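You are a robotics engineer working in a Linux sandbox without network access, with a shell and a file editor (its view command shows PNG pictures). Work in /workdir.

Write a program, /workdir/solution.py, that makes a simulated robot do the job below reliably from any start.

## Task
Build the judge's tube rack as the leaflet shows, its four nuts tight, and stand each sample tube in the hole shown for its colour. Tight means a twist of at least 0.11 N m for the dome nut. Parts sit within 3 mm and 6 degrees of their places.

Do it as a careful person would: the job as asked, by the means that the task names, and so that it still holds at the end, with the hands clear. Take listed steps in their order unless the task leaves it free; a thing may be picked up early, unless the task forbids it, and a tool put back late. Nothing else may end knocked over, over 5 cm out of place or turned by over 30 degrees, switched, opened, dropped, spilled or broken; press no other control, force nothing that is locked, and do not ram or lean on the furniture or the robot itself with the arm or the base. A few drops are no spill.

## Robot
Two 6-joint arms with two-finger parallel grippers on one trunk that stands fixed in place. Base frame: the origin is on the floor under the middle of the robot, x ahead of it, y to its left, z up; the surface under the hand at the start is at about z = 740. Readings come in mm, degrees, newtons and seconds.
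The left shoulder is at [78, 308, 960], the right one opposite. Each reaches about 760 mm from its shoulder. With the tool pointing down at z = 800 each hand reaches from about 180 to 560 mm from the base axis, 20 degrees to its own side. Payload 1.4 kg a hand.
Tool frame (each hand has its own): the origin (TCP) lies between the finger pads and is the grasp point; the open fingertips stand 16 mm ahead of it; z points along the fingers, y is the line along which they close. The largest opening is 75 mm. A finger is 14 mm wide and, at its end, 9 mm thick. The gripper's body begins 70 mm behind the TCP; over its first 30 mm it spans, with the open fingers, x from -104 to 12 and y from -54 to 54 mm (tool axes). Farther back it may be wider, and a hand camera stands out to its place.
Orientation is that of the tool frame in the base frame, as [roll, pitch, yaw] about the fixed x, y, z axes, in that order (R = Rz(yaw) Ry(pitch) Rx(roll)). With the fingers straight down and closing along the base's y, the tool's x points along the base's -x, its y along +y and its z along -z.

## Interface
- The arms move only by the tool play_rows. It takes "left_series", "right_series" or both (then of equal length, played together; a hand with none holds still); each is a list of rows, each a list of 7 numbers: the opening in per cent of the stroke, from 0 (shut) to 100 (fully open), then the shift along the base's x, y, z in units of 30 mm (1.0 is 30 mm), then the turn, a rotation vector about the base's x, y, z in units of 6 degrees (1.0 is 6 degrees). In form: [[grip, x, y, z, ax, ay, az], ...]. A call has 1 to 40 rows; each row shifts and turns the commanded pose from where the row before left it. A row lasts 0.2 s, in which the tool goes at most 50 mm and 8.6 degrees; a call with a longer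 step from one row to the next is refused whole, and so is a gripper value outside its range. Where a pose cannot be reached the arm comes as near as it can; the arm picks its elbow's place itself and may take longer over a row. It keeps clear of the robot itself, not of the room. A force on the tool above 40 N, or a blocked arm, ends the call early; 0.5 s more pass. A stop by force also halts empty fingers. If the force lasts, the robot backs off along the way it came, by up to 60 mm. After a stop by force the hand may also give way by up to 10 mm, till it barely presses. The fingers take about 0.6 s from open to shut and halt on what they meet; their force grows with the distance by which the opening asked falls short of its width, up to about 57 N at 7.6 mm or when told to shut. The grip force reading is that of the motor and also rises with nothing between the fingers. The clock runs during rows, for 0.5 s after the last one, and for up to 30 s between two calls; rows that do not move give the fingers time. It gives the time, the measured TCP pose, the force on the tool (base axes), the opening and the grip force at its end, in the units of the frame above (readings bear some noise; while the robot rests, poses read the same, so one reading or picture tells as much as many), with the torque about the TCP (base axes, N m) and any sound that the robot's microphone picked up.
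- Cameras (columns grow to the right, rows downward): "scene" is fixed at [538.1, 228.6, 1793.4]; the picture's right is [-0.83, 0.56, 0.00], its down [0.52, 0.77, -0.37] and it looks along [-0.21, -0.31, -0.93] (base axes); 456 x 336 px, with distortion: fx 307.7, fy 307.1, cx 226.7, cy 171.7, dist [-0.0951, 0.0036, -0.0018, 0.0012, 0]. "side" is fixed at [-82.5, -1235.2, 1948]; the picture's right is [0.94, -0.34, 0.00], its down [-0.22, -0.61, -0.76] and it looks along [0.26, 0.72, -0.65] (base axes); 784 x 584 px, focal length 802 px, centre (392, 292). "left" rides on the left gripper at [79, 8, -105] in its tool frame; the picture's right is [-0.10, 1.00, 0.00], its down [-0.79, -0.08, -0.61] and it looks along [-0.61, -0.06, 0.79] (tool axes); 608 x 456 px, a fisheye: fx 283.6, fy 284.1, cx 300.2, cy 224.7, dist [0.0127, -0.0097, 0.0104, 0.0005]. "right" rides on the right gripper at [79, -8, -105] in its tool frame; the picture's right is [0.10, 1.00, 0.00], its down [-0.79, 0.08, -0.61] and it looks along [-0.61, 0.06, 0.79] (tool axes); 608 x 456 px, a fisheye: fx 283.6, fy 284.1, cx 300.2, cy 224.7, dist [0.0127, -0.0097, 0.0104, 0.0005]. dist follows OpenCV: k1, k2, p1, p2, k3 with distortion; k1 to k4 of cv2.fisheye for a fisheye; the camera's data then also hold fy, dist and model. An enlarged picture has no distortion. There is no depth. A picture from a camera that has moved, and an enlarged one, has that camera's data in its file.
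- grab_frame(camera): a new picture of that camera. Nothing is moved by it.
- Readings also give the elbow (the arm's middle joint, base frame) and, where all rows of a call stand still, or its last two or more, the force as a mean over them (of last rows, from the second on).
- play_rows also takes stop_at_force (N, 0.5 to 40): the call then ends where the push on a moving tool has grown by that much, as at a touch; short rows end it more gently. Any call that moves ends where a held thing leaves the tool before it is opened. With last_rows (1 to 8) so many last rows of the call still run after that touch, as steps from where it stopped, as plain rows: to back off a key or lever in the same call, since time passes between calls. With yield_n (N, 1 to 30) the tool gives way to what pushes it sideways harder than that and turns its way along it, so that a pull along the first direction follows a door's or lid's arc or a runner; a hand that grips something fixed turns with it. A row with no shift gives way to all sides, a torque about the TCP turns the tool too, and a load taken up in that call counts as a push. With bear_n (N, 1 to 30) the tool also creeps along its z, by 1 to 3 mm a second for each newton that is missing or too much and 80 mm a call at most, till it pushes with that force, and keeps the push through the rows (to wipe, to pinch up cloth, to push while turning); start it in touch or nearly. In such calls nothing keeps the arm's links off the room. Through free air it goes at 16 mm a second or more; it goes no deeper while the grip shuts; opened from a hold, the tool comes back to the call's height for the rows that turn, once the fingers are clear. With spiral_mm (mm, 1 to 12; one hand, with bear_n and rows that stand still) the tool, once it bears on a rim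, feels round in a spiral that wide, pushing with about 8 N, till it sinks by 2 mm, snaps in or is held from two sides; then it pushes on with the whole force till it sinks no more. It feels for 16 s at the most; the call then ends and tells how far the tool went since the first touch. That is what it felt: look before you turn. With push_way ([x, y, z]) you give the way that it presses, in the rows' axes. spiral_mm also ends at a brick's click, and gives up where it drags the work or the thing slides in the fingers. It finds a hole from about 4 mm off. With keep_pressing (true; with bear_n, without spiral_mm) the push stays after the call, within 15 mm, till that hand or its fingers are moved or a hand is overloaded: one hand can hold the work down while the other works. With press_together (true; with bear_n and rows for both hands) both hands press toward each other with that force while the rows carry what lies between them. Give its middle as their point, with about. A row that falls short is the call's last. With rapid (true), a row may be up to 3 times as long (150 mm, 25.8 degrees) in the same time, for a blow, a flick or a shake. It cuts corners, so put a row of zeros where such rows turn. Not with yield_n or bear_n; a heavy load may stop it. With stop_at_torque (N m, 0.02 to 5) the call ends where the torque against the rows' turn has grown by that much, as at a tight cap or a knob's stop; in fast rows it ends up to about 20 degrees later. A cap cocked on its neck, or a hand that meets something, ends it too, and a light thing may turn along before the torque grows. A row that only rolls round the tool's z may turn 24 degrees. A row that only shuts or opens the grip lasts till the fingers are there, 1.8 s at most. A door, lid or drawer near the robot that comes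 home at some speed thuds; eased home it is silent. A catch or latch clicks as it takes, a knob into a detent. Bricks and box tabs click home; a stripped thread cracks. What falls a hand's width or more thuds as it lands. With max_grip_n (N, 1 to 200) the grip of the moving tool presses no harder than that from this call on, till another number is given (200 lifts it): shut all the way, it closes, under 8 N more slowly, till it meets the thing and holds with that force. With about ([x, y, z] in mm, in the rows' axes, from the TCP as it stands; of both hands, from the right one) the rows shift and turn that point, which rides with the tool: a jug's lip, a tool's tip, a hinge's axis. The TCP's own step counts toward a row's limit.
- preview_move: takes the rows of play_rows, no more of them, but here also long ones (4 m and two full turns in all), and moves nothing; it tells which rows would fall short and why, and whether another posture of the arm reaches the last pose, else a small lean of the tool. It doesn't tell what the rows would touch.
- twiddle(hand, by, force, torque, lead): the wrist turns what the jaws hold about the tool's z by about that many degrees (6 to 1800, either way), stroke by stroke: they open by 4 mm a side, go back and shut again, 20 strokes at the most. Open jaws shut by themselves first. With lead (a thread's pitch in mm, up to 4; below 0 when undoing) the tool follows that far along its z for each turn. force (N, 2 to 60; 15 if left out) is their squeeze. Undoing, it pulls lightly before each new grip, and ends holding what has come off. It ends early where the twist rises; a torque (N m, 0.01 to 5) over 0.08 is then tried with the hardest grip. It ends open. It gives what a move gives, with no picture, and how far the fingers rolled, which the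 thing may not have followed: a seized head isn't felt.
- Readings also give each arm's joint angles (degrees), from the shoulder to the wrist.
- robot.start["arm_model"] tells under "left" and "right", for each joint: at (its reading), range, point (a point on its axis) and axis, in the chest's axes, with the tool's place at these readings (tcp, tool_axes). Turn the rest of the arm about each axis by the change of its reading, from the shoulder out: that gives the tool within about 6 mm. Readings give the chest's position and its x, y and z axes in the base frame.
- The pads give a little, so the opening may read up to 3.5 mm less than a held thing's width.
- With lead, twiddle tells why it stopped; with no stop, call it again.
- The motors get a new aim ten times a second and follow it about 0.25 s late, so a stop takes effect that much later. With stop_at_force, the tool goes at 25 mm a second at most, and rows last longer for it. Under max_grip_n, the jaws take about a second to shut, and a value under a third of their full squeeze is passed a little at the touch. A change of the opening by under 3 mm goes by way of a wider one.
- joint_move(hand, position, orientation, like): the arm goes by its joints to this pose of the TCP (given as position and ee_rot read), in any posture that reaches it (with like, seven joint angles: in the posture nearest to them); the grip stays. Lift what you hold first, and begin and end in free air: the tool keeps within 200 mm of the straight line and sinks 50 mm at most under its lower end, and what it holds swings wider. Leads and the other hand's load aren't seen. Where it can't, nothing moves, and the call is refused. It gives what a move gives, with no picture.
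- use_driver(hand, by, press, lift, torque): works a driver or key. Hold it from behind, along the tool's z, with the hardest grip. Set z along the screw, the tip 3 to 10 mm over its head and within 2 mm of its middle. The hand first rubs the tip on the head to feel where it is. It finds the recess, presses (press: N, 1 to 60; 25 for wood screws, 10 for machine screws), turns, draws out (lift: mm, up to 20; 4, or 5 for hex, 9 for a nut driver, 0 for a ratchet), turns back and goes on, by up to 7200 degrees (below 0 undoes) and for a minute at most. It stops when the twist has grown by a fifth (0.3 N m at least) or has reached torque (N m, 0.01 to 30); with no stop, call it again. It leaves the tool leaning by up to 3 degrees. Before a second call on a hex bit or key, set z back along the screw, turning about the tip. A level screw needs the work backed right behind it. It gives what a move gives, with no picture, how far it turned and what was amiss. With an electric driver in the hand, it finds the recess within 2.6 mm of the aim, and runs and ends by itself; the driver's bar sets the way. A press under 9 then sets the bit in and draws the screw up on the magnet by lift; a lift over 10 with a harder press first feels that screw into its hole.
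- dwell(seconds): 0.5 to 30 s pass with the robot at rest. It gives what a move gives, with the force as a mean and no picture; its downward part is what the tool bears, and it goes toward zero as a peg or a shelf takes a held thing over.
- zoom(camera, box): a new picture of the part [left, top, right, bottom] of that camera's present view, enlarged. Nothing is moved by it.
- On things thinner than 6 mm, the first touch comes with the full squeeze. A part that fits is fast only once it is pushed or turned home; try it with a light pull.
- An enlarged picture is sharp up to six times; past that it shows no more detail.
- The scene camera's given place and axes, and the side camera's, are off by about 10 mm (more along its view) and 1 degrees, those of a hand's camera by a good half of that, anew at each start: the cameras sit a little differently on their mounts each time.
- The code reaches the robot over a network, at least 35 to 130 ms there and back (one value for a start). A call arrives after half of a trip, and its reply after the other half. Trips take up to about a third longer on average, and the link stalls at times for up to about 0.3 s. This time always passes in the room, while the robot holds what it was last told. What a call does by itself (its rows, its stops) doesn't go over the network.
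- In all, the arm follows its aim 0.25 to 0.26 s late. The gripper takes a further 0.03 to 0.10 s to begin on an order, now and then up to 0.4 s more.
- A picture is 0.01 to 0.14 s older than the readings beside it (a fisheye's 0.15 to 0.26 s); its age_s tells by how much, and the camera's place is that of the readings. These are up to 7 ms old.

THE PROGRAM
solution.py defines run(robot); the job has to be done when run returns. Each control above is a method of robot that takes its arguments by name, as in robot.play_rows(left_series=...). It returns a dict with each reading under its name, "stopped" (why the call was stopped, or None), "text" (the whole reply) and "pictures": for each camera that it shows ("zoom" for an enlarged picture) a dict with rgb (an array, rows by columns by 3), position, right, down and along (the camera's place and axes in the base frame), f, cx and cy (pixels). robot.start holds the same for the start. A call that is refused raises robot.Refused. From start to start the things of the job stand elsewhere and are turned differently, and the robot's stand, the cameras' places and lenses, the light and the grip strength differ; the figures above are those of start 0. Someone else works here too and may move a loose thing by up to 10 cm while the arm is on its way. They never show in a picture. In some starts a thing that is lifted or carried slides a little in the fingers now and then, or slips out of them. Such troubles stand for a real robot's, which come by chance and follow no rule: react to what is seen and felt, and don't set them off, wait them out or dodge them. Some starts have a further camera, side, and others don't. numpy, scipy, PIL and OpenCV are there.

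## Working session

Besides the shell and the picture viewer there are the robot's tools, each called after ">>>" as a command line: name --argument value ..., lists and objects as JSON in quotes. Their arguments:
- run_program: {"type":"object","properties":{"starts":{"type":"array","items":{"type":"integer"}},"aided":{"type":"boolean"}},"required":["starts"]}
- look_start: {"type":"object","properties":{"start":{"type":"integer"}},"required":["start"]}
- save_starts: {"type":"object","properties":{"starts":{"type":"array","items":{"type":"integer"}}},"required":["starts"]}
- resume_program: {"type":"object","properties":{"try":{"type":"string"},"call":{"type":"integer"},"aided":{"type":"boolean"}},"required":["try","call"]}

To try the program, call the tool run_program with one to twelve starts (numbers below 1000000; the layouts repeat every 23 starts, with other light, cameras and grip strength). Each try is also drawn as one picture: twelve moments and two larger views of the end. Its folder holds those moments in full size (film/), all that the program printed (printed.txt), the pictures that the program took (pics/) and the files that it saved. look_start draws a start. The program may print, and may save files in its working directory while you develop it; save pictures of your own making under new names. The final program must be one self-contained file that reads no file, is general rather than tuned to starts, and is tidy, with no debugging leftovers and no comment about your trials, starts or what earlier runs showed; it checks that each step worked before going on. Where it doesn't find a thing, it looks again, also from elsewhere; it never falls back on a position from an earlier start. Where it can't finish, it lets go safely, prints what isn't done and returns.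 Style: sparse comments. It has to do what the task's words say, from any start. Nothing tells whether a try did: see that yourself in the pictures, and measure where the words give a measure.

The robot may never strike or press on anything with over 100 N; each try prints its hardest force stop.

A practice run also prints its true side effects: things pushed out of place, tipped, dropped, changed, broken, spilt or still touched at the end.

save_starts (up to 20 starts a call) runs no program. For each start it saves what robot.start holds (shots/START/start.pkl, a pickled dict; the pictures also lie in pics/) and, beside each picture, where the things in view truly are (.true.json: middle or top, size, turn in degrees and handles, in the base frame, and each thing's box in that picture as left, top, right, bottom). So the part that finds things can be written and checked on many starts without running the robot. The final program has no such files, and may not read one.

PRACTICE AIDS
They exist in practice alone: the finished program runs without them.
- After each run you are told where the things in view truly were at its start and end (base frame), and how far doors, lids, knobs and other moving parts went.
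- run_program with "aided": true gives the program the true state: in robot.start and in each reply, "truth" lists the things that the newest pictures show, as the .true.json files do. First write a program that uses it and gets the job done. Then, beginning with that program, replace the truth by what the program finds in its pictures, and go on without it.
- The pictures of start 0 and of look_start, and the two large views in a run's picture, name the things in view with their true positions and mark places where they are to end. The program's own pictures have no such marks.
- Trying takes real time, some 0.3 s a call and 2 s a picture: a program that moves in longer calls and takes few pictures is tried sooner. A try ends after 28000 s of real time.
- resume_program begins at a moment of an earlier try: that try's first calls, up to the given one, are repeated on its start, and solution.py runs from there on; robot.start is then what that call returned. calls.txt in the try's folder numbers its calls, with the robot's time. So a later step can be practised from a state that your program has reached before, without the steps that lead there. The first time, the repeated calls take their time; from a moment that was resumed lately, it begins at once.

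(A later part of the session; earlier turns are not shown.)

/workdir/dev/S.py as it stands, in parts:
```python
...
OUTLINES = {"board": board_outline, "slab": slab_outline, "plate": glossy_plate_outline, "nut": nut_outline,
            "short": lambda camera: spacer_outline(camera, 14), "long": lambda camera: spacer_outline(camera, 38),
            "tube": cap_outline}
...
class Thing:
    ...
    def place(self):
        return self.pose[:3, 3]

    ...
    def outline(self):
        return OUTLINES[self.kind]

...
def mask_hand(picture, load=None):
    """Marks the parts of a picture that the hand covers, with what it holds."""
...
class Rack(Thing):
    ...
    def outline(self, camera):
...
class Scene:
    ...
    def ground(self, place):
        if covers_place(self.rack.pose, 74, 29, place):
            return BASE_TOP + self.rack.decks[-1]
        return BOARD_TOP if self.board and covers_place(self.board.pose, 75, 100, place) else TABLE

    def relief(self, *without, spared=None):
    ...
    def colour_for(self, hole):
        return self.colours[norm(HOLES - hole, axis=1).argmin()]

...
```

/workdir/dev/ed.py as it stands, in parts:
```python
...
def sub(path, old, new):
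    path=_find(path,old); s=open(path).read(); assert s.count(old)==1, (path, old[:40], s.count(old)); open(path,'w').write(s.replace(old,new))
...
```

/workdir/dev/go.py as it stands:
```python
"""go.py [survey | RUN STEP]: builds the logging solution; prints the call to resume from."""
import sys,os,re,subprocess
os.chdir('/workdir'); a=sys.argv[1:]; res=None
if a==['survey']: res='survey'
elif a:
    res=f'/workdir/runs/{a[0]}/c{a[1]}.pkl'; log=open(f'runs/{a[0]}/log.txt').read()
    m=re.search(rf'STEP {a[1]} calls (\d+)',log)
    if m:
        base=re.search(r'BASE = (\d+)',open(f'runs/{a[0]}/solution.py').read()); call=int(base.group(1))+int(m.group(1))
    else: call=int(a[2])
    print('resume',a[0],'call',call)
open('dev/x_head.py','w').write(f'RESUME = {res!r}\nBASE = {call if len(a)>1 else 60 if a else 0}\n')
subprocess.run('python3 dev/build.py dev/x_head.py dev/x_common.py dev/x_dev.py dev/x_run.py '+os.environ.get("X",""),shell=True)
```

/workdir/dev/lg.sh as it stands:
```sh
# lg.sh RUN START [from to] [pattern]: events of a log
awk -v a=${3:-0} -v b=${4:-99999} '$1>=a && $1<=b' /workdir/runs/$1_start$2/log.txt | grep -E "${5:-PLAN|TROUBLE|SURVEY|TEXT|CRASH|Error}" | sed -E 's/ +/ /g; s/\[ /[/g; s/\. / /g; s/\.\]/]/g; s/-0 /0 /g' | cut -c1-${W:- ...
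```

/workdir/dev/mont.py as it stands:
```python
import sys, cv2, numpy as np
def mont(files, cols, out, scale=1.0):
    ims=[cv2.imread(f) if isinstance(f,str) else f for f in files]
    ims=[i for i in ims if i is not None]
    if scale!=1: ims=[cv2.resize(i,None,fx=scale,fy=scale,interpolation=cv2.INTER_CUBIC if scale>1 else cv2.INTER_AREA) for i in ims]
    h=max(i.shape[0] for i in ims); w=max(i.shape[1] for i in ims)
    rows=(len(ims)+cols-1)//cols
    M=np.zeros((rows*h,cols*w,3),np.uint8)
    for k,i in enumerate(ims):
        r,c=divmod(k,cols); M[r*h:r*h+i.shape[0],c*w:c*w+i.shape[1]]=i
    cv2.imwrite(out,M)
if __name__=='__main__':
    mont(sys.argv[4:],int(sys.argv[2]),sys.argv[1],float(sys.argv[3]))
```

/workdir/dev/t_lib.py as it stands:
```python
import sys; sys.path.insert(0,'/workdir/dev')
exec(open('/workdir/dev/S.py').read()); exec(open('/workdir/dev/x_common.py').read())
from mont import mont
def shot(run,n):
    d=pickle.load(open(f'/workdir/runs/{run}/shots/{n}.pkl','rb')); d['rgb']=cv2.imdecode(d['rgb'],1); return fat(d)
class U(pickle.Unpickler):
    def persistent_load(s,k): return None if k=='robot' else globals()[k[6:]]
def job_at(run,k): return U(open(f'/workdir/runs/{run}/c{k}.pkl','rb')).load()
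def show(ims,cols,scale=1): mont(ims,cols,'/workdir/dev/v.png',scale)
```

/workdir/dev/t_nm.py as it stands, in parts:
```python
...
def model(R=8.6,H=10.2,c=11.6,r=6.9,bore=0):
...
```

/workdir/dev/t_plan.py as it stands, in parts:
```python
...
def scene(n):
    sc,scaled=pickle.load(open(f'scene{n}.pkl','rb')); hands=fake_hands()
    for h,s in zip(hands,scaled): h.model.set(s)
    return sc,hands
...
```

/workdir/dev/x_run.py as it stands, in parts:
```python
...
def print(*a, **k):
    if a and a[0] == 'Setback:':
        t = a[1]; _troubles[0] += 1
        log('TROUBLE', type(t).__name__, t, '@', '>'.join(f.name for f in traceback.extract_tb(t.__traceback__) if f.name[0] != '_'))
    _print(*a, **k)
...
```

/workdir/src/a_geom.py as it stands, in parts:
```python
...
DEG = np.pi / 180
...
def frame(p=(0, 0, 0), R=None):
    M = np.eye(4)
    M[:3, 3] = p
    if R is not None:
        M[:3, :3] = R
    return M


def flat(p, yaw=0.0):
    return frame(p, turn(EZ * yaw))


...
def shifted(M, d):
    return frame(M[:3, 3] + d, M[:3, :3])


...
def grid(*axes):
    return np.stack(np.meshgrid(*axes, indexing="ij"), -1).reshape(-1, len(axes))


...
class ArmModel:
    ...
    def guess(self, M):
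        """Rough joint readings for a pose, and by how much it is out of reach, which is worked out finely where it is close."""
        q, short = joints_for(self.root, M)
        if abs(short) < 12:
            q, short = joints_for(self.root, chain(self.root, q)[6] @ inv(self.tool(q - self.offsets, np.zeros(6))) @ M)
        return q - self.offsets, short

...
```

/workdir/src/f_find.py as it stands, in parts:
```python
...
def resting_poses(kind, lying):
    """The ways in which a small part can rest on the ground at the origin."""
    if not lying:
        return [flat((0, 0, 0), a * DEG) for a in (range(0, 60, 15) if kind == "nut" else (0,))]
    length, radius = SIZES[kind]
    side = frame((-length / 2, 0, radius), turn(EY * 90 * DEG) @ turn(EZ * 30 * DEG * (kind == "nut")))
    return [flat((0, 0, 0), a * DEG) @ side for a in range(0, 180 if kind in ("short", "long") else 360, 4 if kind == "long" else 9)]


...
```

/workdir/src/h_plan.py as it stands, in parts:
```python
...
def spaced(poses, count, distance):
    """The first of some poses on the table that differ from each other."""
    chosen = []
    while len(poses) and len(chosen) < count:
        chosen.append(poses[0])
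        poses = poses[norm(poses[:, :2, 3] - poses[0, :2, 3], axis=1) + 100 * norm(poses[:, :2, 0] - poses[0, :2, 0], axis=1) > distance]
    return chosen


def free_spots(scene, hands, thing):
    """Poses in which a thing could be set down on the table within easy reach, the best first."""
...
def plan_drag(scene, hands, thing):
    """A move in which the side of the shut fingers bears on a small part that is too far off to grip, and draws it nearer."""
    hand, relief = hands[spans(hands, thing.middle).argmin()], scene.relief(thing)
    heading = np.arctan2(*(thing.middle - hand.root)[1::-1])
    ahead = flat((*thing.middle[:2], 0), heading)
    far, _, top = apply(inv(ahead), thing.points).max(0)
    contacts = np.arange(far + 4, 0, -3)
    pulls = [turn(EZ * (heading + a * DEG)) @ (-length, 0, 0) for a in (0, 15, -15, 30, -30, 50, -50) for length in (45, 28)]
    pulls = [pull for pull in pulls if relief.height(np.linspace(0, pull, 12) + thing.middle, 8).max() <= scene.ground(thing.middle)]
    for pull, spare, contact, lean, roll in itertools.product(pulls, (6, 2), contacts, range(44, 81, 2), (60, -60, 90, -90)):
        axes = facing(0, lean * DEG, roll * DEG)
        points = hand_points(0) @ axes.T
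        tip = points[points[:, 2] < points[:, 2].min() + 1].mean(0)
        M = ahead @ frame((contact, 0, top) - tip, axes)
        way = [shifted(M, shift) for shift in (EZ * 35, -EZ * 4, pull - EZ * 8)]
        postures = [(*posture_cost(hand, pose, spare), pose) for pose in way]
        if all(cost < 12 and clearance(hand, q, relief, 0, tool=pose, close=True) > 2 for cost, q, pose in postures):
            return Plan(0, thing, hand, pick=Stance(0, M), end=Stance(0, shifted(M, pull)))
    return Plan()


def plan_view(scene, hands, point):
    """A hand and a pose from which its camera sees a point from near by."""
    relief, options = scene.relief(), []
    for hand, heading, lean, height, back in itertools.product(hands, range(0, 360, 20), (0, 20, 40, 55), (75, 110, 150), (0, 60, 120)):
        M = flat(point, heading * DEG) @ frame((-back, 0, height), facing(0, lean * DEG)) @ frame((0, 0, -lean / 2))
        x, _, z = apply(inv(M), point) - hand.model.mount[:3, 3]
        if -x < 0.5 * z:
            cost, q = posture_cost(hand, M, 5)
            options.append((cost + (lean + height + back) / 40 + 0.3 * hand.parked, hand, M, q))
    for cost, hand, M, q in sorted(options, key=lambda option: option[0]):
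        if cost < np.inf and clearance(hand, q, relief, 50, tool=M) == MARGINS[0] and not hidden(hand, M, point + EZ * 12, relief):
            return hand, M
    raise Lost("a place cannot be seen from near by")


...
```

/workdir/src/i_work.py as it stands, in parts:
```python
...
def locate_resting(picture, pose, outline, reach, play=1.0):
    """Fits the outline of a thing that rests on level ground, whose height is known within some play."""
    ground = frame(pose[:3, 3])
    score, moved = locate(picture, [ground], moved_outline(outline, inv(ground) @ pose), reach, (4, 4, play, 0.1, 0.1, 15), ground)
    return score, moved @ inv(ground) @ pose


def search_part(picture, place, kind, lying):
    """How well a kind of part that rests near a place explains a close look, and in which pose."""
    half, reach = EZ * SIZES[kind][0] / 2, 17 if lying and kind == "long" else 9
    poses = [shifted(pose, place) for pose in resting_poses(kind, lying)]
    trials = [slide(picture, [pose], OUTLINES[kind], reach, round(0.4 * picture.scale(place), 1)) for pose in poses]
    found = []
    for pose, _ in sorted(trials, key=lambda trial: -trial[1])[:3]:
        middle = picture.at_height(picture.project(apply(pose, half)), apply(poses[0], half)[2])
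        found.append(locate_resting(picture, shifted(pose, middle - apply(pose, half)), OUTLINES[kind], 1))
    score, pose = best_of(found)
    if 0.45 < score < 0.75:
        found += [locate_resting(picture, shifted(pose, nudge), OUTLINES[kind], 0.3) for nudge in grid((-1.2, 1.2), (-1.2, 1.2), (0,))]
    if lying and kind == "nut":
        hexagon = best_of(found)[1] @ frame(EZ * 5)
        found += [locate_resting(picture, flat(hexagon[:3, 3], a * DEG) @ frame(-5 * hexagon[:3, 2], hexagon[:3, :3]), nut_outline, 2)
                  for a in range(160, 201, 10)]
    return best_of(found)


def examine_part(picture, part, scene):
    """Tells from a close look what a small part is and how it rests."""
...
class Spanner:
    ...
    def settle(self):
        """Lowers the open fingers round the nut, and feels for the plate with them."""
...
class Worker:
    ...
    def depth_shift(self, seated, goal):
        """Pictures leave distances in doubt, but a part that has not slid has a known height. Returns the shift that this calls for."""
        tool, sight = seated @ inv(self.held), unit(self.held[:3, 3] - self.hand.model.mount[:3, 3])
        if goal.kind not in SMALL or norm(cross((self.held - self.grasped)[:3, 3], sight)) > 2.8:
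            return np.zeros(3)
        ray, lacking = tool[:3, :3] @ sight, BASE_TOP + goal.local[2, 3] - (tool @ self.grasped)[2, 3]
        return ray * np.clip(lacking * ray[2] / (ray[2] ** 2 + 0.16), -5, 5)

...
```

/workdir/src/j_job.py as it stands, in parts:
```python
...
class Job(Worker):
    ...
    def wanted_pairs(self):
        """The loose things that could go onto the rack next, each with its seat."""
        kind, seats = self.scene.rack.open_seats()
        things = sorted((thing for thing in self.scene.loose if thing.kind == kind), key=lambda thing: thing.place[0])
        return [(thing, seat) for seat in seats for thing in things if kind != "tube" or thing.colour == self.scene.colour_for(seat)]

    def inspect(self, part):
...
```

```bash
cd /workdir; PYTHONPATH=dev python3 - <<'E'
from ed import *
sub('f_find.py','''    return [flat((0, 0, 0), a * DEG) @ side for a in range(0, 180 if kind in ("short", "long") else 360, 4 if kind == "long" else 9)]''',
'''    angles = range(0, 180 if kind in ("short", "long") else 360, 4 if kind == "long" else 9)
    return [flat((0, 0, 0), a * DEG) @ side for a in angles]''')
sub('h_plan.py','''        poses = poses[norm(poses[:, :2, 3] - poses[0, :2, 3], axis=1) + 100 * norm(poses[:, :2, 0] - poses[0, :2, 0], axis=1) > distance]''',
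'''        change = norm((poses - poses[0])[:, :2], axis=1)
        poses = poses[change[:, 3] + 100 * change[:, 0] > distance]''')
sub('h_plan.py','''    pulls = [pull for pull in pulls if relief.height(np.linspace(0, pull, 12) + thing.middle, 8).max() <= scene.ground(thing.middle)]''',
'''    ground = scene.ground(thing.middle)
    pulls = [pull for pull in pulls if relief.height(np.linspace(0, pull, 12) + thing.middle, 8).max() <= ground]''')
sub('h_plan.py','''    for hand, heading, lean, height, back in itertools.product(hands, range(0, 360, 20), (0, 20, 40, 55), (75, 110, 150), (0, 60, 120)):''',
'''    stands = grid(range(0, 360, 20), (0, 20, 40, 55), (75, 110, 150), (0, 60, 120))
    for hand, (heading, lean, height, back) in itertools.product(hands, stands):''')
sub('i_work.py','''        found += [locate_resting(picture, shifted(pose, nudge), OUTLINES[kind], 0.3) for nudge in grid((-1.2, 1.2), (-1.2, 1.2), (0,))]''',
'''        nudges = grid((-1.2, 1.2), (-1.2, 1.2), (0,))
        found += [locate_resting(picture, shifted(pose, nudge), OUTLINES[kind], 0.3) for nudge in nudges]''')
sub('i_work.py','''        found += [locate_resting(picture, flat(hexagon[:3, 3], a * DEG) @ frame(-5 * hexagon[:3, 2], hexagon[:3, :3]), nut_outline, 2)
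                  for a in range(160, 201, 10)]''','''        about = frame(-5 * hexagon[:3, 2], hexagon[:3, :3])
        found += [locate_resting(picture, flat(hexagon[:3, 3], a * DEG) @ about, nut_outline, 2) for a in range(160, 201, 10)]''')
sub('i_work.py','''"""Pictures leave distances in doubt, but a part that has not slid has a known height. Returns the shift that this calls for."""''',
'''"""The shift along the line of sight that gives a part, if it has not slid, the height at which it was gripped."""''')
sub('j_job.py','''        return [(thing, seat) for seat in seats for thing in things if kind != "tube" or thing.colour == self.scene.colour_for(seat)]''',
'''        return [(thing, seat) for seat in seats for thing in things
                if kind != "tube" or thing.colour == self.scene.colour_for(seat)]''')
E
grep -n "^def grid" -A4 src/a_geom.py; awk 'length>132' src/*.py | wc -l; python3 dev/go.py; cd dev; cat > t_b.py <<'E'
from t_lib import *
job=job_at('044_start152',25); sc=job.scene
for t in sc.loose+[sc.rack]: t.settle()
for pt in ((751,209,745),(749,42,745),(772,108,745),(700,-100,745),(300,0,745),(250,400,745)):
    try: h,M=plan_view(sc,job.hands,np.array(pt,float)); print(pt,h.name,M[:3,3].round(),h.model.guess(M)[1].round())
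    except Lost as e: print(pt,e)
print(len(free_spots(sc,job.hands,sc.loose[0])), len(resting_poses('long',True)))
job=job_at('044_start141',7); sc=job.scene
t=min(sc.loose,key=lambda t:norm(t.place[:2]-(318,116))); p=mask_hand(shot('044_start141',41)); examine_part(p,t,sc); print(t.kind,t.place)
job=job_at('044_start156',3); pl=[t for t in job.scene.loose if t.kind=='plate']; [t.settle() for t in pl]; print([t.place for t in pl])
import glob
job=job_at('044_start156',40); r=job.scene.rack; print(len(r.parts), (r.outline(np.array([0,-150,200.]))[:,9]==0).mean())
E
timeout 200 python3 t_b.py
```

```text
94:def grid(*axes):
95-    return np.stack(np.meshgrid(*axes, indexing="ij"), -1).reshape(-1, len(axes))
96-
97-
98-# ---------------------------------------------------------------- kinematics
0
(751, 209, 745) left [728. 209. 836.] -29.0
(749, 42, 745) a place cannot be seen from near by
(772, 108, 745) left [694. 136. 836.] -49.0
(700, -100, 745) right [ 679. -108.  836.] -57.0
(300, 0, 745) right [300.   0. 820.] -101.0
(250, 400, 745) left [250. 400. 820.] -258.0
30 45
short [319.74 117.94 740.  ]
[array([467.55, 109.41, 758.  ]), array([557.17, 123.83, 758.  ])]
Traceback (most recent call last):
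  File "/workdir/dev/t_b.py", line 12, in <module>
    job=job_at('044_start156',40); r=job.scene.rack; print(len(r.parts), (r.outline(np.array([0,-150,200.]))[:,9]==0).mean())
  File "/workdir/dev/t_lib.py", line 8, in job_at
    def job_at(run,k): return U(open(f'/workdir/runs/{run}/c{k}.pkl','rb')).load()
                                ~~~~^^^^^^^^^^^^^^^^^^^^^^^^^^^^^^^^^^^^^^
FileNotFoundError: [Errno 2] No such file or directory: '/workdir/runs/044_start156/c40.pkl'
```

```bash
cd /workdir/dev; cat > t_b.py <<'E'
from t_lib import *
for run,k,pts in (('044_start151',16,((749,42,745),(755,37,745))),('037_start96',10,((772,108,745),))):
  job=job_at(run,k); sc=job.scene
  for t in sc.loose+[sc.rack]: t.settle()
  for pt in pts:
    try: h,M=plan_view(sc,job.hands,np.array(pt,float)); print(pt,h.name,M[:3,3].round(),h.model.guess(M)[1].round())
    except Lost as e: print(pt,e)
job=job_at('044_start156',30); r=job.scene.rack; print(len(r.parts), (r.outline(np.array([0,-150,200.]))[:,9]==0).mean())
E
timeout 200 python3 t_b.py
```

```text
(749, 42, 745) left [671.  70. 836.] -52.0
(755, 37, 745) left [677.  65. 836.] -45.0
(772, 108, 745) left [694. 136. 836.] -49.0
14 0.5357142857142857
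```

>>> run_program --starts '[161,164,168,170,174,175,177,179]'

```text
start 161: the program ran to its end; ended at 1970 s after 970 calls; force stops 0; side effects: none; picture: runs/045_start161/film.png
truly, at the start (base frame, mm): rack base middle [318.0, -94.0, 779.0], turned 54.0 degrees; short spacer middle [239.0, 337.0, 747.0], turned -73.0 degrees; long spacer middle [251.0, 13.0, 759.0], turned -38.0 degrees; short spacer middle [445.0, 308.0, 747.0], turned -146.0 degrees; long spacer middle [265.0, 93.0, 759.0], turned 119.0 degrees; short spacer middle [469.0, 249.0, 755.0], turned 118.0 degrees; long spacer middle [401.0, 233.0, 767.0], turned -117.0 degrees; short spacer middle [281.0, 55.0, 747.0], turned -158.0 degrees; long spacer middle [582.0, 71.0, 759.0], turned -133.0 degrees; holed acrylic plate middle [454.0, -120.0, 756.0], turned -99.0 degrees; holed acrylic plate middle [543.0, -134.0, 756.0], turned -99.0 degrees; blue-capped sample tube middle [398.0, -323.0, 802.0], turned -65.0 degrees; blue-capped sample tube middle [372.0, -385.0, 802.0], turned -65.0 degrees; green-capped sample tube middle [334.0, -303.0, 802.0], turned -65.0 degrees; green-capped sample tube middle [417.0, -364.0, 802.0], turned -65.0 degrees; yellow-capped sample tube middle [380.0, -282.0, 802.0], turned -65.0 degrees
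truly, at the end (base frame, mm): rack base middle [318.0, -96.0, 779.0], turned 52.0 degrees; short spacer middle [343.0, -27.0, 758.0], turned 139.0 degrees; long spacer middle [366.0, -53.0, 788.0], turned -83.0 degrees; short spacer middle [259.0, -130.0, 758.0], turned 106.0 degrees; long spacer middle [336.0, -30.0, 788.0], turned 153.0 degrees; long spacer middle [289.0, -153.0, 788.0], turned -172.0 degrees; short spacer middle [289.0, -153.0, 758.0], turned 163.0 degrees; long spacer middle [259.0, -130.0, 788.0], turned -170.0 degrees; holed acrylic plate middle [312.0, -92.0, 767.0], turned -127.0 degrees; holed acrylic plate middle [312.0, -92.0, 809.0], turned -128.0 degrees; blue-capped sample tube middle [304.0, -127.0, 807.0], turned -13.0 degrees; blue-capped sample tube middle [281.0, -109.0, 807.0], turned -23.0 degrees; green-capped sample tube middle [301.0, -83.0, 807.0], turned 67.0 degrees; green-capped sample tube middle [324.0, -100.0, 807.0], turned -3.0 degrees; yellow-capped sample tube middle [342.0, -76.0, 807.0], turned -83.0 degrees; red-capped sample tube middle [322.0, -58.0, 807.0], turned 35.0 degrees

start 164: the program ran to its end; ended at 2218 s after 1134 calls; force stops 0; side effects: none; picture: runs/045_start164/film.png
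truly, at the start (base frame, mm): rack base middle [395.0, -150.0, 779.0], turned 174.0 degrees; short spacer middle [373.0, 41.0, 747.0], turned -143.0 degrees; long spacer middle [338.0, 191.0, 759.0], turned -147.0 degrees; short spacer middle [588.0, 199.0, 747.0], turned -108.0 degrees; long spacer middle [608.0, 32.0, 759.0], turned -111.0 degrees; short spacer middle [316.0, -4.0, 747.0], turned -180.0 degrees; long spacer middle [699.0, 92.0, 759.0], turned 1.0 degrees; short spacer middle [317.0, 108.0, 747.0], turned -4.0 degrees; long spacer middle [677.0, 47.0, 759.0], turned 31.0 degrees; holed acrylic plate middle [526.0, -65.0, 756.0], turned -92.0 degrees; holed acrylic plate middle [616.0, -68.0, 756.0], turned -92.0 degrees; blue-capped sample tube middle [429.0, -319.0, 802.0], turned -107.0 degrees; blue-capped sample tube middle [368.0, -347.0, 802.0], turned -107.0 degrees; green-capped sample tube middle [395.0, -262.0, 802.0], turned -107.0 degrees; green-capped sample tube middle [416.0, -362.0, 802.0], turned -107.0 degrees; yellow-capped sample tube middle [442.0, -276.0, 802.0], turned -107.0 degrees
truly, at the end (base frame, mm): rack base middle [357.0, -117.0, 779.0], turned 138.0 degrees; long spacer middle [412.0, -151.0, 788.0], turned -177.0 degrees; short spacer middle [293.0, -94.0, 758.0], turned -107.0 degrees; long spacer middle [387.0, -179.0, 788.0], turned 146.0 degrees; short spacer middle [411.0, -150.0, 758.0], turned 149.0 degrees; long spacer middle [318.0, -67.0, 788.0], turned 20.0 degrees; short spacer middle [386.0, -178.0, 758.0], turned -16.0 degrees; long spacer middle [293.0, -94.0, 788.0], turned -39.0 degrees; holed acrylic plate middle [351.0, -122.0, 767.0], turned -42.0 degrees; holed acrylic plate middle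 [353.0, -123.0, 809.0], turned -42.0 degrees; blue-capped sample tube middle [367.0, -156.0, 807.0], turned 41.0 degrees; blue-capped sample tube middle [387.0, -134.0, 807.0], turned -78.0 degrees; green-capped sample tube middle [342.0, -134.0, 807.0], turned -87.0 degrees; green-capped sample tube middle [362.0, -112.0, 807.0], turned -8.0 degrees; yellow-capped sample tube middle [339.0, -90.0, 807.0], turned 12.0 degrees; red-capped sample tube middle [318.0, -112.0, 807.0], turned -97.0 degrees

start 168: the program ran to its end; ended at 2932 s after 1492 calls; force stops 0; side effects: none; picture: runs/045_start168/film.png
truly, at the start (base frame, mm): rack base middle [622.0, -178.0, 779.0], turned -91.0 degrees; short spacer middle [327.0, -3.0, 747.0], turned -123.0 degrees; long spacer middle [350.0, 142.0, 759.0], turned 109.0 degrees; short spacer middle [417.0, 325.0, 755.0], turned -153.0 degrees; long spacer middle [621.0, 24.0, 759.0], turned 86.0 degrees; short spacer middle [604.0, 93.0, 747.0], turned -132.0 degrees; long spacer middle [490.0, 404.0, 759.0], turned 109.0 degrees; short spacer middle [445.0, 285.0, 755.0], turned -117.0 degrees; long spacer middle [689.0, 49.0, 759.0], turned -27.0 degrees; holed acrylic plate middle [429.0, 4.0, 756.0], turned -81.0 degrees; holed acrylic plate middle [518.0, 18.0, 756.0], turned -81.0 degrees; blue-capped sample tube middle [425.0, -205.0, 802.0], turned -66.0 degrees; blue-capped sample tube middle [398.0, -267.0, 802.0], turned -66.0 degrees; green-capped sample tube middle [361.0, -185.0, 802.0], turned -66.0 degrees; green-capped sample tube middle [443.0, -247.0, 802.0], turned -66.0 degrees; yellow-capped sample tube middle [407.0, -164.0, 802.0], turned -66.0 degrees
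truly, at the end (base frame, mm): rack base middle [313.0, -349.0, 779.0], turned -46.0 degrees; short spacer middle [375.0, -376.0, 758.0], turned -149.0 degrees; long spacer middle [375.0, -377.0, 788.0], turned 92.0 degrees; short spacer middle [260.0, -313.0, 758.0], turned 16.0 degrees; long spacer middle [261.0, -313.0, 788.0], turned -58.0 degrees; short spacer middle [348.0, -404.0, 758.0], turned 77.0 degrees; long spacer middle [348.0, -403.0, 788.0], turned -75.0 degrees; short spacer middle [289.0, -286.0, 758.0], turned -117.0 degrees; long spacer middle [288.0, -287.0, 788.0], turned -111.0 degrees; holed acrylic plate middle [318.0, -344.0, 767.0], turned 134.0 degrees; holed acrylic plate middle [318.0, -345.0, 809.0], turned 134.0 degrees; blue-capped sample tube middle [425.0, -205.0, 802.0], turned -66.0 degrees; blue-capped sample tube middle [398.0, -267.0, 802.0], turned -66.0 degrees; green-capped sample tube middle [361.0, -185.0, 802.0], turned -66.0 degrees; green-capped sample tube middle [443.0, -247.0, 802.0], turned -66.0 degrees; yellow-capped sample tube middle [407.0, -164.0, 802.0], turned -66.0 degrees
Setback: a nut is not in its place
Setback: no nut is to be had
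Setback: no nut is to be had
Setback: no nut is to be had
Setback: no nut is to be had
quit

start 170: the program ran to its end; ended at 2191 s after 1109 calls; force stops 0; side effects: none; picture: runs/045_start170/film.png
truly, at the start (base frame, mm): rack base middle [416.0, -36.0, 779.0], turned -179.0 degrees; short spacer middle [721.0, 212.0, 747.0], turned -2.0 degrees; long spacer middle [339.0, 394.0, 759.0], turned 120.0 degrees; short spacer middle [374.0, 205.0, 747.0], turned 67.0 degrees; long spacer middle [534.0, 41.0, 759.0], turned 20.0 degrees; short spacer middle [550.0, -138.0, 747.0], turned 54.0 degrees; long spacer middle [408.0, 82.0, 759.0], turned -45.0 degrees; short spacer middle [390.0, 273.0, 747.0], turned 97.0 degrees; long spacer middle [489.0, 281.0, 767.0], turned -167.0 degrees; holed acrylic plate middle [597.0, -6.0, 756.0], turned -81.0 degrees; holed acrylic plate middle [686.0, 8.0, 756.0], turned -81.0 degrees; blue-capped sample tube middle [438.0, -241.0, 802.0], turned -121.0 degrees; blue-capped sample tube middle [371.0, -253.0, 802.0], turned -121.0 degrees; green-capped sample tube middle [418.0, -177.0, 802.0], turned -121.0 degrees; green-capped sample tube middle [414.0, -279.0, 802.0], turned -121.0 degrees; yellow-capped sample tube middle [461.0, -203.0, 802.0], turned -121.0 degrees
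truly, at the end (base frame, mm): rack base middle [381.0, -18.0, 779.0], turned 114.0 degrees; short spacer middle [332.0, 28.0, 758.0], turned -127.0 degrees; long spacer middle [383.0, -86.0, 788.0], turned -15.0 degrees; short spacer middle [383.0, -87.0, 758.0], turned -59.0 degrees; long spacer middle [332.0, 30.0, 788.0], turned 3.0 degrees; short spacer middle [417.0, -71.0, 758.0], turned 78.0 degrees; long spacer middle [418.0, -70.0, 788.0], turned -72.0 degrees; short spacer middle [367.0, 44.0, 758.0], turned 82.0 degrees; long spacer middle [366.0, 45.0, 788.0], turned 177.0 degrees; holed acrylic plate middle [375.0, -20.0, 767.0], turned -66.0 degrees; holed acrylic plate middle [375.0, -22.0, 809.0], turned -66.0 degrees; blue-capped sample tube middle [374.0, -57.0, 807.0], turned -69.0 degrees; blue-capped sample tube middle [402.0, -45.0, 807.0], turned 142.0 degrees; green-capped sample tube middle [387.0, -18.0, 807.0], turned -139.0 degrees; green-capped sample tube middle [362.0, -27.0, 807.0], turned -158.0 degrees; yellow-capped sample tube middle [376.0, 14.0, 807.0], turned -28.0 degrees
Setback: no plate is to be had

start 174: the program ran to its end; ended at 1657 s after 882 calls; force stops 0; side effects: none; picture: runs/045_start174/film.png
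truly, at the start (base frame, mm): rack base middle [413.0, -125.0, 779.0], turned 29.0 degrees; short spacer middle [580.0, 342.0, 747.0], turned -29.0 degrees; long spacer middle [349.0, 263.0, 759.0], turned 144.0 degrees; short spacer middle [451.0, 63.0, 747.0], turned -107.0 degrees; long spacer middle [619.0, 256.0, 759.0], turned -130.0 degrees; short spacer middle [585.0, 85.0, 746.0], turned -1.0 degrees; long spacer middle [755.0, 36.0, 759.0], turned -52.0 degrees; short spacer middle [574.0, -227.0, 747.0], turned -10.0 degrees; long spacer middle [358.0, 205.0, 759.0], turned 117.0 degrees; holed acrylic plate middle [574.0, -20.0, 756.0], turned -97.0 degrees; holed acrylic plate middle [663.0, -30.0, 756.0], turned -97.0 degrees; blue-capped sample tube middle [468.0, -340.0, 802.0], turned -118.0 degrees; blue-capped sample tube middle [403.0, -357.0, 802.0], turned -118.0 degrees; green-capped sample tube middle [445.0, -277.0, 802.0], turned -118.0 degrees; green-capped sample tube middle [447.0, -380.0, 802.0], turned -118.0 degrees; yellow-capped sample tube middle [490.0, -301.0, 802.0], turned -118.0 degrees
truly, at the end (base frame, mm): rack base middle [393.0, -110.0, 779.0], turned 97.0 degrees; short spacer middle [375.0, -175.0, 758.0], turned -91.0 degrees; long spacer middle [397.0, -46.0, 788.0], turned 113.0 degrees; short spacer middle [396.0, -46.0, 758.0], turned -60.0 degrees; long spacer middle [375.0, -175.0, 788.0], turned 167.0 degrees; short spacer middle [360.0, -50.0, 758.0], turned -120.0 degrees; long spacer middle [725.0, 34.0, 746.0], turned 58.0 degrees; short spacer middle [412.0, -171.0, 758.0], turned 85.0 degrees; long spacer middle [413.0, -171.0, 788.0], turned 81.0 degrees; holed acrylic plate middle [386.0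, -111.0, 767.0], turned -83.0 degrees; holed acrylic plate middle [663.0, -30.0, 756.0], turned -97.0 degrees; blue-capped sample tube middle [468.0, -340.0, 802.0], turned -118.0 degrees; blue-capped sample tube middle [403.0, -357.0, 802.0], turned -118.0 degrees; green-capped sample tube middle [445.0, -277.0, 802.0], turned -118.0 degrees; green-capped sample tube middle [447.0, -380.0, 802.0], turned -118.0 degrees; yellow-capped sample tube middle [490.0, -301.0, 802.0], turned -118.0 degrees
Setback: a small part is not where it was
Setback: a plate slipped out of the fingers
Setback: a plate is not in its place
Setback: the fingers missed the plate
Setback: a plate slipped out of the fingers
Setback: a plate is not in its place
Setback: the fingers missed the plate
Setback: the base is not where it was
Setback: a small part is not where it was
quit

start 175: the program ran to its end; ended at 2022 s after 1022 calls; force stops 0; side effects: none; picture: runs/045_start175/film.png
truly, at the start (base frame, mm): rack base middle [576.0, -339.0, 779.0], turned -38.0 degrees; short spacer middle [593.0, 57.0, 747.0], turned 126.0 degrees; long spacer middle [553.0, 133.0, 759.0], turned -107.0 degrees; short spacer middle [401.0, 315.0, 747.0], turned 97.0 degrees; long spacer middle [401.0, 281.0, 759.0], turned 125.0 degrees; short spacer middle [307.0, 324.0, 747.0], turned -95.0 degrees; long spacer middle [293.0, 40.0, 759.0], turned 20.0 degrees; short spacer middle [513.0, 84.0, 747.0], turned 162.0 degrees; long spacer middle [621.0, 14.0, 759.0], turned 148.0 degrees; holed acrylic plate middle [434.0, -75.0, 756.0], turned -107.0 degrees; holed acrylic plate middle [520.0, -101.0, 756.0], turned -107.0 degrees; blue-capped sample tube middle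 [379.0, -325.0, 802.0], turned -109.0 degrees; blue-capped sample tube middle [317.0, -351.0, 802.0], turned -109.0 degrees; green-capped sample tube middle [346.0, -266.0, 802.0], turned -109.0 degrees; green-capped sample tube middle [364.0, -367.0, 802.0], turned -109.0 degrees; yellow-capped sample tube middle [393.0, -282.0, 802.0], turned -109.0 degrees
truly, at the end (base frame, mm): rack base middle [326.0, -108.0, 779.0], turned -108.0 degrees; short spacer middle [296.0, -164.0, 758.0], turned 59.0 degrees; long spacer middle [332.0, -176.0, 788.0], turned -125.0 degrees; short spacer middle [335.0, -44.0, 758.0], turned -96.0 degrees; long spacer middle [335.0, -45.0, 788.0], turned -23.0 degrees; short spacer middle [370.0, -55.0, 758.0], turned -112.0 degrees; long spacer middle [370.0, -56.0, 788.0], turned -7.0 degrees; short spacer middle [332.0, -175.0, 758.0], turned 99.0 degrees; long spacer middle [296.0, -164.0, 788.0], turned -177.0 degrees; holed acrylic plate middle [334.0, -111.0, 809.0], turned -108.0 degrees; holed acrylic plate middle [333.0, -109.0, 767.0], turned -108.0 degrees; blue-capped sample tube middle [358.0, -84.0, 807.0], turned 12.0 degrees; blue-capped sample tube middle [330.0, -75.0, 807.0], turned 24.0 degrees; green-capped sample tube middle [320.0, -107.0, 807.0], turned -151.0 degrees; green-capped sample tube middle [346.0, -115.0, 807.0], turned -7.0 degrees; yellow-capped sample tube middle [311.0, -138.0, 807.0], turned -93.0 degrees

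start 177: the program ran to its end; ended at 2670 s after 1412 calls; force stops 0; side effects: none; picture: runs/045_start177/film.png
truly, at the start (base frame, mm): rack base middle [665.0, -182.0, 779.0], turned 105.0 degrees; short spacer middle [473.0, -24.0, 747.0], turned -35.0 degrees; long spacer middle [335.0, 168.0, 759.0], turned -65.0 degrees; short spacer middle [495.0, 238.0, 755.0], turned 111.0 degrees; long spacer middle [412.0, 45.0, 759.0], turned -11.0 degrees; short spacer middle [489.0, 381.0, 755.0], turned -72.0 degrees; long spacer middle [617.0, 289.0, 759.0], turned -151.0 degrees; short spacer middle [656.0, 250.0, 747.0], turned -131.0 degrees; long spacer middle [400.0, 112.0, 759.0], turned -30.0 degrees; holed acrylic plate middle [586.0, 65.0, 756.0], turned -100.0 degrees; holed acrylic plate middle [675.0, 50.0, 756.0], turned -100.0 degrees; blue-capped sample tube middle [445.0, -223.0, 802.0], turned -101.0 degrees; blue-capped sample tube middle [387.0, -257.0, 802.0], turned -101.0 degrees; green-capped sample tube middle [405.0, -169.0, 802.0], turned -101.0 degrees; green-capped sample tube middle [436.0, -267.0, 802.0], turned -101.0 degrees; yellow-capped sample tube middle [454.0, -178.0, 802.0], turned -101.0 degrees
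truly, at the end (base frame, mm): rack base middle [404.0, -422.0, 779.0], turned 70.0 degrees; short spacer middle [438.0, -367.0, 758.0], turned -92.0 degrees; long spacer middle [394.0, -486.0, 788.0], turned -154.0 degrees; short spacer middle [402.0, -355.0, 758.0], turned 5.0 degrees; long spacer middle [437.0, -368.0, 788.0], turned -84.0 degrees; short spacer middle [359.0, -472.0, 758.0], turned 178.0 degrees; long spacer middle [358.0, -473.0, 788.0], turned 22.0 degrees; short spacer middle [394.0, -486.0, 758.0], turned 120.0 degrees; long spacer middle [402.0, -355.0, 788.0], turned -89.0 degrees; holed acrylic plate middle [397.0, -421.0, 809.0], turned 70.0 degrees; holed acrylic plate middle [397.0, -421.0, 767.0], turned -110.0 degrees; blue-capped sample tube middle [400.0, -455.0, 807.0], turned 150.0 degrees; blue-capped sample tube middle [373.0, -446.0, 807.0], turned -90.0 degrees; green-capped sample tube middle [383.0, -416.0, 807.0], turned 131.0 degrees; green-capped sample tube middle [410.0, -427.0, 807.0], turned -69.0 degrees; yellow-capped sample tube middle [421.0, -396.0, 807.0], turned -90.0 degrees
Setback: a small part is not where it was

start 179: the program ran to its end; ended at 2221 s after 1103 calls; force stops 0; side effects: none; picture: runs/045_start179/film.png
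truly, at the start (base frame, mm): rack base middle [331.0, 187.0, 779.0], turned -2.0 degrees; short spacer middle [268.0, 322.0, 747.0], turned -36.0 degrees; long spacer middle [611.0, 344.0, 759.0], turned -90.0 degrees; short spacer middle [402.0, 251.0, 755.0], turned -20.0 degrees; long spacer middle [464.0, 485.0, 759.0], turned -141.0 degrees; short spacer middle [397.0, 64.0, 747.0], turned -102.0 degrees; long spacer middle [270.0, 58.0, 759.0], turned -141.0 degrees; short spacer middle [385.0, 105.0, 747.0], turned 63.0 degrees; long spacer middle [386.0, -32.0, 759.0], turned 39.0 degrees; holed acrylic plate middle [469.0, 115.0, 756.0], turned -80.0 degrees; holed acrylic plate middle [558.0, 131.0, 756.0], turned -80.0 degrees; blue-capped sample tube middle [356.0, -175.0, 802.0], turned -84.0 degrees; blue-capped sample tube middle [311.0, -225.0, 802.0], turned -84.0 degrees; green-capped sample tube middle [301.0, -136.0, 802.0], turned -84.0 degrees; green-capped sample tube middle [361.0, -220.0, 802.0], turned -84.0 degrees; yellow-capped sample tube middle [351.0, -130.0, 802.0], turned -84.0 degrees
truly, at the end (base frame, mm): rack base middle [331.0, 182.0, 779.0], turned -8.0 degrees; long spacer middle [268.0, 179.0, 788.0], turned 175.0 degrees; long spacer middle [397.0, 198.0, 788.0], turned -49.0 degrees; long spacer middle [273.0, 216.0, 788.0], turned 106.0 degrees; holed acrylic plate middle [332.0, 189.0, 767.0], turned -8.0 degrees; holed acrylic plate middle [333.0, 189.0, 809.0], turned -8.0 degrees; blue-capped sample tube middle [305.0, 208.0, 807.0], turned -23.0 degrees; blue-capped sample tube middle [299.0, 180.0, 807.0], turned -59.0 degrees; green-capped sample tube middle [335.0, 203.0, 807.0], turned -42.0 degrees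; green-capped sample tube middle [330.0, 174.0, 807.0], turned -42.0 degrees; yellow-capped sample tube middle [361.0, 169.0, 807.0], turned -83.0 degrees; red-capped sample tube middle [366.0, 198.0, 807.0], turned -33.0 degrees; dome nut middle [397.0, 199.0, 820.0], turned 102.0 degrees; dome nut middle [267.0, 179.0, 820.0], turned 77.0 degrees; dome nut middle [273.0, 217.0, 820.0], turned 50.0 degrees; wooden peg board middle [400.0, 350.0, 749.0], turned -90.0 degrees
Setback: a small part is not where it was
```

```bash
cd /workdir; for s in 161 164 168 170 174 175 177 179; do tail -1 runs/045_start$s/log.txt | cut -c1-70; done; W=170 bash dev/lg.sh 045 168 1500 9999 'STEP|PLAN|TROUBLE|SURVEY|PECK|ISON' | head -90
```

```text
 1970 END calls 970 cpu 253 wall 3834
 2218 END calls 1134 cpu 283 wall 4261
 2932 END calls 1492 cpu 590 wall 5400
 2191 END calls 1109 cpu 313 wall 4349
 1657 END calls 882 cpu 516 wall 2495
 2022 END calls 1022 cpu 273 wall 3927
 2670 END calls 1412 cpu 393 wall 5221
 2221 END calls 1103 cpu 291 wall 4500
 1525 SURVEY [135] (np.True_, array([326., -340., 751]), -44) ['blue', 'blue', 'green', 'green', 'yellow', 'red'] t86(387,-219) t83(406,-260) t83(414,-156) t81(432,-197) 
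 1525 STEP 28 calls 856 parts 11 wall 2708
 1560 STEP 29 calls 860 parts 11 wall 2737
 1565 STEP 30 calls 864 parts 11 wall 2751
 1582 STEP 31 calls 871 parts 11 wall 2775
 1598 STEP 32 calls 878 parts 11 wall 2798
 1615 STEP 33 calls 885 parts 11 wall 2823
 1633 STEP 34 calls 892 parts 11 wall 2847
 1653 STEP 35 calls 899 parts 11 wall 2875
 1670 STEP 36 calls 906 parts 11 wall 2901
 1670 PLAN nut [393 203 748] left lean 0 cost 3.3 -> [325 0 740] drop 0
 1712 STEP 37 calls 927 parts 11 wall 2954
 1712 PLAN nut [324 0 740] right lean 0 cost 0.4 -> rack [-63 19 60] drop 0
 1758 PECK nut -1.8 aside 1.1
 1765 PECK nut -1.3 aside 0.5
 1772 PECK nut -4.3 aside 0.3
 1778 STEP 38 calls 971 parts 12 wall 3064
 1973 STEP 39 calls 1033 parts 12 wall 3585
 1973 PLAN nut [325 321 740] left lean 12 cost 3.0 -> [325 0 740] drop 0
 2009 STEP 40 calls 1055 parts 12 wall 3637
 2009 PLAN nut [325 -2 740] right lean 0 cost 0.4 -> rack [63 -19 60] drop 0
 2055 PECK nut 0.2 aside 1.3
 2062 PECK nut -2.3 aside 1.4
 2068 STEP 41 calls 1093 parts 13 wall 3750
 2261 STEP 42 calls 1154 parts 13 wall 4342
 2261 TROUBLE Lost no nut is to be had @ work>advance>add>search_for
 2263 STEP 43 calls 1155 parts 13 wall 4344
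 2356 SURVEY [193] (np.True_, array([328., -338., 751]), -45) ['blue', 'blue', 'green', 'green', 'yellow', 'red'] t85(386,-218) t83(412,-156) t82(367,-177) t82(451,-238) 
 2356 STEP 44 calls 1214 parts 13 wall 4513
 2378 STEP 45 calls 1218 parts 13 wall 4535
 2392 STEP 46 calls 1225 parts 13 wall 4556
 2408 STEP 47 calls 1232 parts 13 wall 4578
 2417 STEP 48 calls 1236 parts 13 wall 4592
 2430 STEP 49 calls 1243 parts 13 wall 4616
 2442 STEP 50 calls 1247 parts 13 wall 4633
 2442 TROUBLE Lost no nut is to be had @ work>advance>add>search_for
 2447 STEP 51 calls 1248 parts 13 wall 4637
 2541 SURVEY [225] (np.True_, array([328., -338., 751]), -45) ['blue', 'blue', 'green', 'green', 'yellow', 'red'] t86(406,-260) t85(386,-219) t84(432,-196) t81(412,-155) 
 2541 STEP 52 calls 1307 parts 13 wall 4809
 2567 STEP 53 calls 1311 parts 13 wall 4838
 2585 STEP 54 calls 1318 parts 13 wall 4860
 2598 STEP 55 calls 1322 parts 13 wall 4878
 2608 STEP 56 calls 1326 parts 13 wall 4895
 2618 STEP 57 calls 1330 parts 13 wall 4910
 2632 STEP 58 calls 1337 parts 13 wall 4935
 2645 STEP 59 calls 1341 parts 13 wall 4952
 2645 TROUBLE Lost no nut is to be had @ work>advance>add>search_for
 2651 STEP 60 calls 1342 parts 13 wall 4957
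 2750 SURVEY [258] (np.True_, array([327., -338., 751]), -45) ['blue', 'blue', 'green', 'green', 'yellow', 'red'] t85(386,-218) t83(405,-259) t82(412,-156) t81(432,-196) 
 2750 STEP 61 calls 1405 parts 13 wall 5139
 2779 STEP 62 calls 1409 parts 13 wall 5167
 2788 STEP 63 calls 1413 parts 13 wall 5180
 2798 STEP 64 calls 1417 parts 13 wall 5195
 2806 STEP 65 calls 1421 parts 13 wall 5208
 2820 STEP 66 calls 1428 parts 13 wall 5233
 2831 STEP 67 calls 1432 parts 13 wall 5250
 2831 TROUBLE Lost no nut is to be had @ work>advance>add>search_for
 2839 STEP 68 calls 1433 parts 13 wall 5255
 2932 SURVEY [292] (np.True_, array([328., -338., 751]), -45) ['blue', 'blue', 'green', 'green', 'yellow', 'red'] t84(387,-219) t82(368,-177) t82(452,-238) t81(412,-156) 
 2932 STEP 69 calls 1492 parts 13 wall 5400
```

```bash
cd /workdir; W=170 bash dev/lg.sh 045 174 400 9999 'STEP|PLAN|TROUBLE|SURVEY|PECK|ISON' | head -150
```

```text
 439 PECK short -9.0 aside 0.7
 446 STEP 9 calls 227 parts 2 wall 880
 446 PLAN short [572 345 740] left lean 25 cost 1.2 -> rack [-63 19 0] drop 15
 486 PECK short -2.3 aside 2.5
 492 PECK short -6.1 aside 0.8
 498 STEP 10 calls 258 parts 3 wall 960
 524 STEP 11 calls 265 parts 3 wall 999
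 544 STEP 12 calls 272 parts 3 wall 1024
 544 PLAN short lying [575 86 746] left lean 42 cost 4.6 -> rack [63 19 0] drop 15
 556 STEP 13 calls 276 parts 3 wall 1042
 556 PLAN short lying [580 84 746] left lean 132 rough cost 12.7 -> [415 30 740] drop 0
 596 STEP 14 calls 294 parts 3 wall 1096
 596 PLAN short lying [420 27 746] left lean 35 cost 1.9 -> rack [63 19 0] drop 15
 639 PECK short -6.3 aside 1.5
 645 STEP 15 calls 320 parts 4 wall 1156
 645 PLAN plate [568 -17 758] right lean 45 cost 1.5 -> rack [0 0 18] drop 0
 683 TROUBLE Lost a plate slipped out of the fingers @ work>advance>add>move>thread_on>seek>hover>look_out>go>carry
 686 STEP 16 calls 345 parts 5 wall 1196
 692 TROUBLE Lost a plate is not in its place @ work>advance>confirm
 694 STEP 17 calls 351 parts 4 wall 1209
 786 SURVEY [90] (np.True_, array([380., -108., 751]), 98) ['blue', 'blue', 'green', 'green', 'yellow', 'red'] p100(513,-81) p100(660,-26) t86(420,-316) t85(465,-339) t84
 786 STEP 18 calls 410 parts 4 wall 1351
 786 PLAN plate [513 -81 758] right lean 45 cost 1.6 -> rack [0 0 18] drop 0
 838 TROUBLE Trouble the fingers missed the plate @ work>advance>add>move>pick
 839 STEP 19 calls 424 parts 4 wall 1385
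 839 PLAN plate [513 -81 752] right lean 30 cost 1.7 -> rack [0 0 18] drop 0
 844 STEP 20 calls 428 parts 4 wall 1393
 844 PLAN plate [502 -78 744] right lean 30 cost 2.0 -> rack [0 0 18] drop 0
 868 TROUBLE Lost a plate slipped out of the fingers @ work>advance>add>move>thread_on>seek>hover>look_out>go>carry
 870 STEP 21 calls 446 parts 5 wall 1425
 877 TROUBLE Lost a plate is not in its place @ work>advance>confirm
 881 STEP 22 calls 452 parts 4 wall 1440
 974 SURVEY [123] (np.True_, array([381., -110., 751]), 98) ['blue', 'blue', 'green', 'green', 'yellow', 'red'] p100(457,-83) t87(465,-339) t85(486,-299) t83(441,-276) t8
 974 STEP 23 calls 511 parts 4 wall 1596
 974 PLAN plate [457 -83 744] right lean 20 cost 4.3 -> rack [0 0 18] drop 0
 1022 TROUBLE Trouble the fingers missed the plate @ work>advance>add>move>pick
 1024 STEP 24 calls 524 parts 4 wall 1641
 1024 PLAN plate [455 -85 744] left lean 20 cost 4.4 -> rack [0 0 18] drop 0
 1039 STEP 25 calls 531 parts 4 wall 1655
 1039 PLAN plate [466 -65 744] left lean 30 cost 1.2 -> rack [0 0 18] drop 0
 1080 PECK plate -6.1 aside 0.8
 1082 ISON plate True height -13.6 tilt 0.0 off 0.9
 1093 STEP 26 calls 570 parts 5 wall 1721
 1093 PLAN long [350 207 740] right lean 25 cost 1.0 -> rack [-63 -19 18] drop 0
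 1137 PECK long -8.7 aside 0.6
 1139 ISON long True height -12.6 tilt 0.3 off 1.0
 1145 STEP 27 calls 603 parts 6 wall 1787
 1145 PLAN long [340 266 740] left lean 12 cost 0.4 -> rack [63 -19 18] drop 0
 1181 PECK long -7.4 aside 0.9
 1182 ISON long True height -14.0 tilt 0.0 off 0.5
 1188 STEP 28 calls 636 parts 7 wall 1840
 1188 PLAN long [610 260 740] left lean 28 cost 3.7 -> rack [-63 19 18] drop 15
 1225 TROUBLE Lost the base is not where it was @ work>advance>add>move>thread_on>seek>hover>examine_slab
 1243 STEP 29 calls 671 parts 7 wall 1916
 1341 SURVEY [176] (np.True_, array([380., -109., 751]), 97) ['blue', 'blue', 'green', 'green', 'yellow', 'red'] p100(659,-25) t87(465,-339) t86(420,-316) t84(441,-275) t
 1341 STEP 30 calls 734 parts 7 wall 2084
 1341 PLAN long [355 46 740] right lean 0 cost 0.7 -> rack [-63 19 18] drop 0
 1404 PECK long -7.9 aside 0.2
 1405 ISON long True height -12.9 tilt 0.1 off 0.2
 1412 STEP 31 calls 766 parts 8 wall 2155
 1412 PLAN drag long [749 41 740] left lean 64
 1443 STEP 32 calls 782 parts 8 wall 2187
 1449 STEP 33 calls 786 parts 8 wall 2201
 1449 PLAN drag long lying [752 44 746] left lean 62
 1491 STEP 34 calls 798 parts 8 wall 2247
 1496 STEP 35 calls 802 parts 8 wall 2259
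 1496 PLAN drag long lying [744 34 746] left lean 62
 1535 STEP 36 calls 814 parts 8 wall 2301
 1540 STEP 37 calls 818 parts 8 wall 2315
 1540 PLAN drag long lying [735 32 746] left lean 50
 1557 TROUBLE Lost a small part is not where it was @ work>advance>add>move>drag>examine>examine_part
 1565 STEP 38 calls 823 parts 8 wall 2343
 1657 SURVEY [217] (np.True_, array([381., -108., 751]), 98) ['blue', 'blue', 'green', 'green', 'yellow', 'red'] p100(660,-26) t87(465,-339) t85(442,-276) t84(421,-316) t
 1657 STEP 39 calls 882 parts 8 wall 2495
```

```bash
cd /workdir; W=190 bash dev/lg.sh 045 168 1100 1530 'STEP|PLAN|TROUBLE|PECK|AIM|examine_seat|find_stray|examine_held' | tail -32; ls runs/045_start168/film | tail -5; W=400 bash dev/lg.sh 045 168 2900 9999 SURVEY; W=170 bash dev/lg.sh 045 170 0 9999 'PLAN plate|TROUBLE'
```

```text
 1100 PECK nut -4.7 aside 1.4
 1110 PECK nut -6.0 aside 0.1
 1116 fit108 thread_on.examine_seat pic120 0.93 [-1.8 -0.9 5.6 -1.2 2.2 11.7] 
 1116 STEP 23 calls 657 parts 11 wall 1727
 1128 fit110 screw_down.examine_seat pic122 0.95 [0 0 6.5 -1.9 -0.7 11.2] 
 1298 STEP 24 calls 705 parts 11 wall 2295
 1298 PLAN nut [597 -22 740] right lean 36 cost 3.3 -> [325 0 740] drop 0
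 1336 STEP 25 calls 728 parts 11 wall 2345
 1336 PLAN nut [325 0 740] right lean 0 cost 0.1 -> rack [-63 19 60] drop 0
 1365 AIM nut lacking 0.8 slid 0.4 along -2.4 rayz -0.81 [-0.4 -0.2 0.7]
 1371 PECK nut 0.2 aside 1.3
 1378 PECK nut -2.9 aside 0.4
 1387 PECK nut -1.9 aside 0.5
 1395 PECK nut -3.5 aside 1.7
 1404 PECK nut -4.6 aside 0.4
 1411 PECK nut -3.6 aside 0.7
 1417 fit120 thread_on.examine_seat pic131 0.19 [-0.6 -1.6 -1.1 0.3 0.1 7.5] 
 1417 STEP 26 calls 786 parts 12 wall 2499
 1422 fit122 confirm.examine_seat pic133 0.20 [0.7 -2.4 3.1 -0.1 0.4 54.2] 
 1422 fit123 confirm.find_stray pic134 0.42 [-1 -1.5 -0.1 0 0 -2.9] 
 1422 TROUBLE Lost a nut is not in its place @ work>advance>confirm
 1425 STEP 27 calls 793 parts 11 wall 2516
 1525 STEP 28 calls 856 parts 11 wall 2708
07_1298s.png
08_1597s.png
09_1973s.png
10_2698s.png
11_2932s.png
 2932 SURVEY [292] (np.True_, array([328., -338., 751]), -45) ['blue', 'blue', 'green', 'green', 'yellow', 'red'] t84(387,-219) t82(368,-177) t82(452,-238) t81(412,-156) t81(406,-260) t79(433,-198) | n29(448,673) n27(429,666) n20(396,292) n9(339,-370) n9(315,-347)
 408 PLAN plate [587 -6 758] left lean 45 cost 2.2 -> rack [0 0 18] drop 0
 638 PLAN plate [677 7 758] right lean 45 cost 5.1 -> rack [0 0 60] drop 0
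 652 PLAN plate [684 9 758] right lean 52 cost 8.2 -> rack [0 0 60] drop 0
 657 TROUBLE Lost no plate is to be had @ work>advance>add>search_for
 762 PLAN plate [676 7 758] right lean 45 cost 5.9 -> rack [0 0 60] drop 0
 798 PLAN plate [680 7 758] right lean 52 cost 8.2 -> rack [0 0 60] drop 0
```

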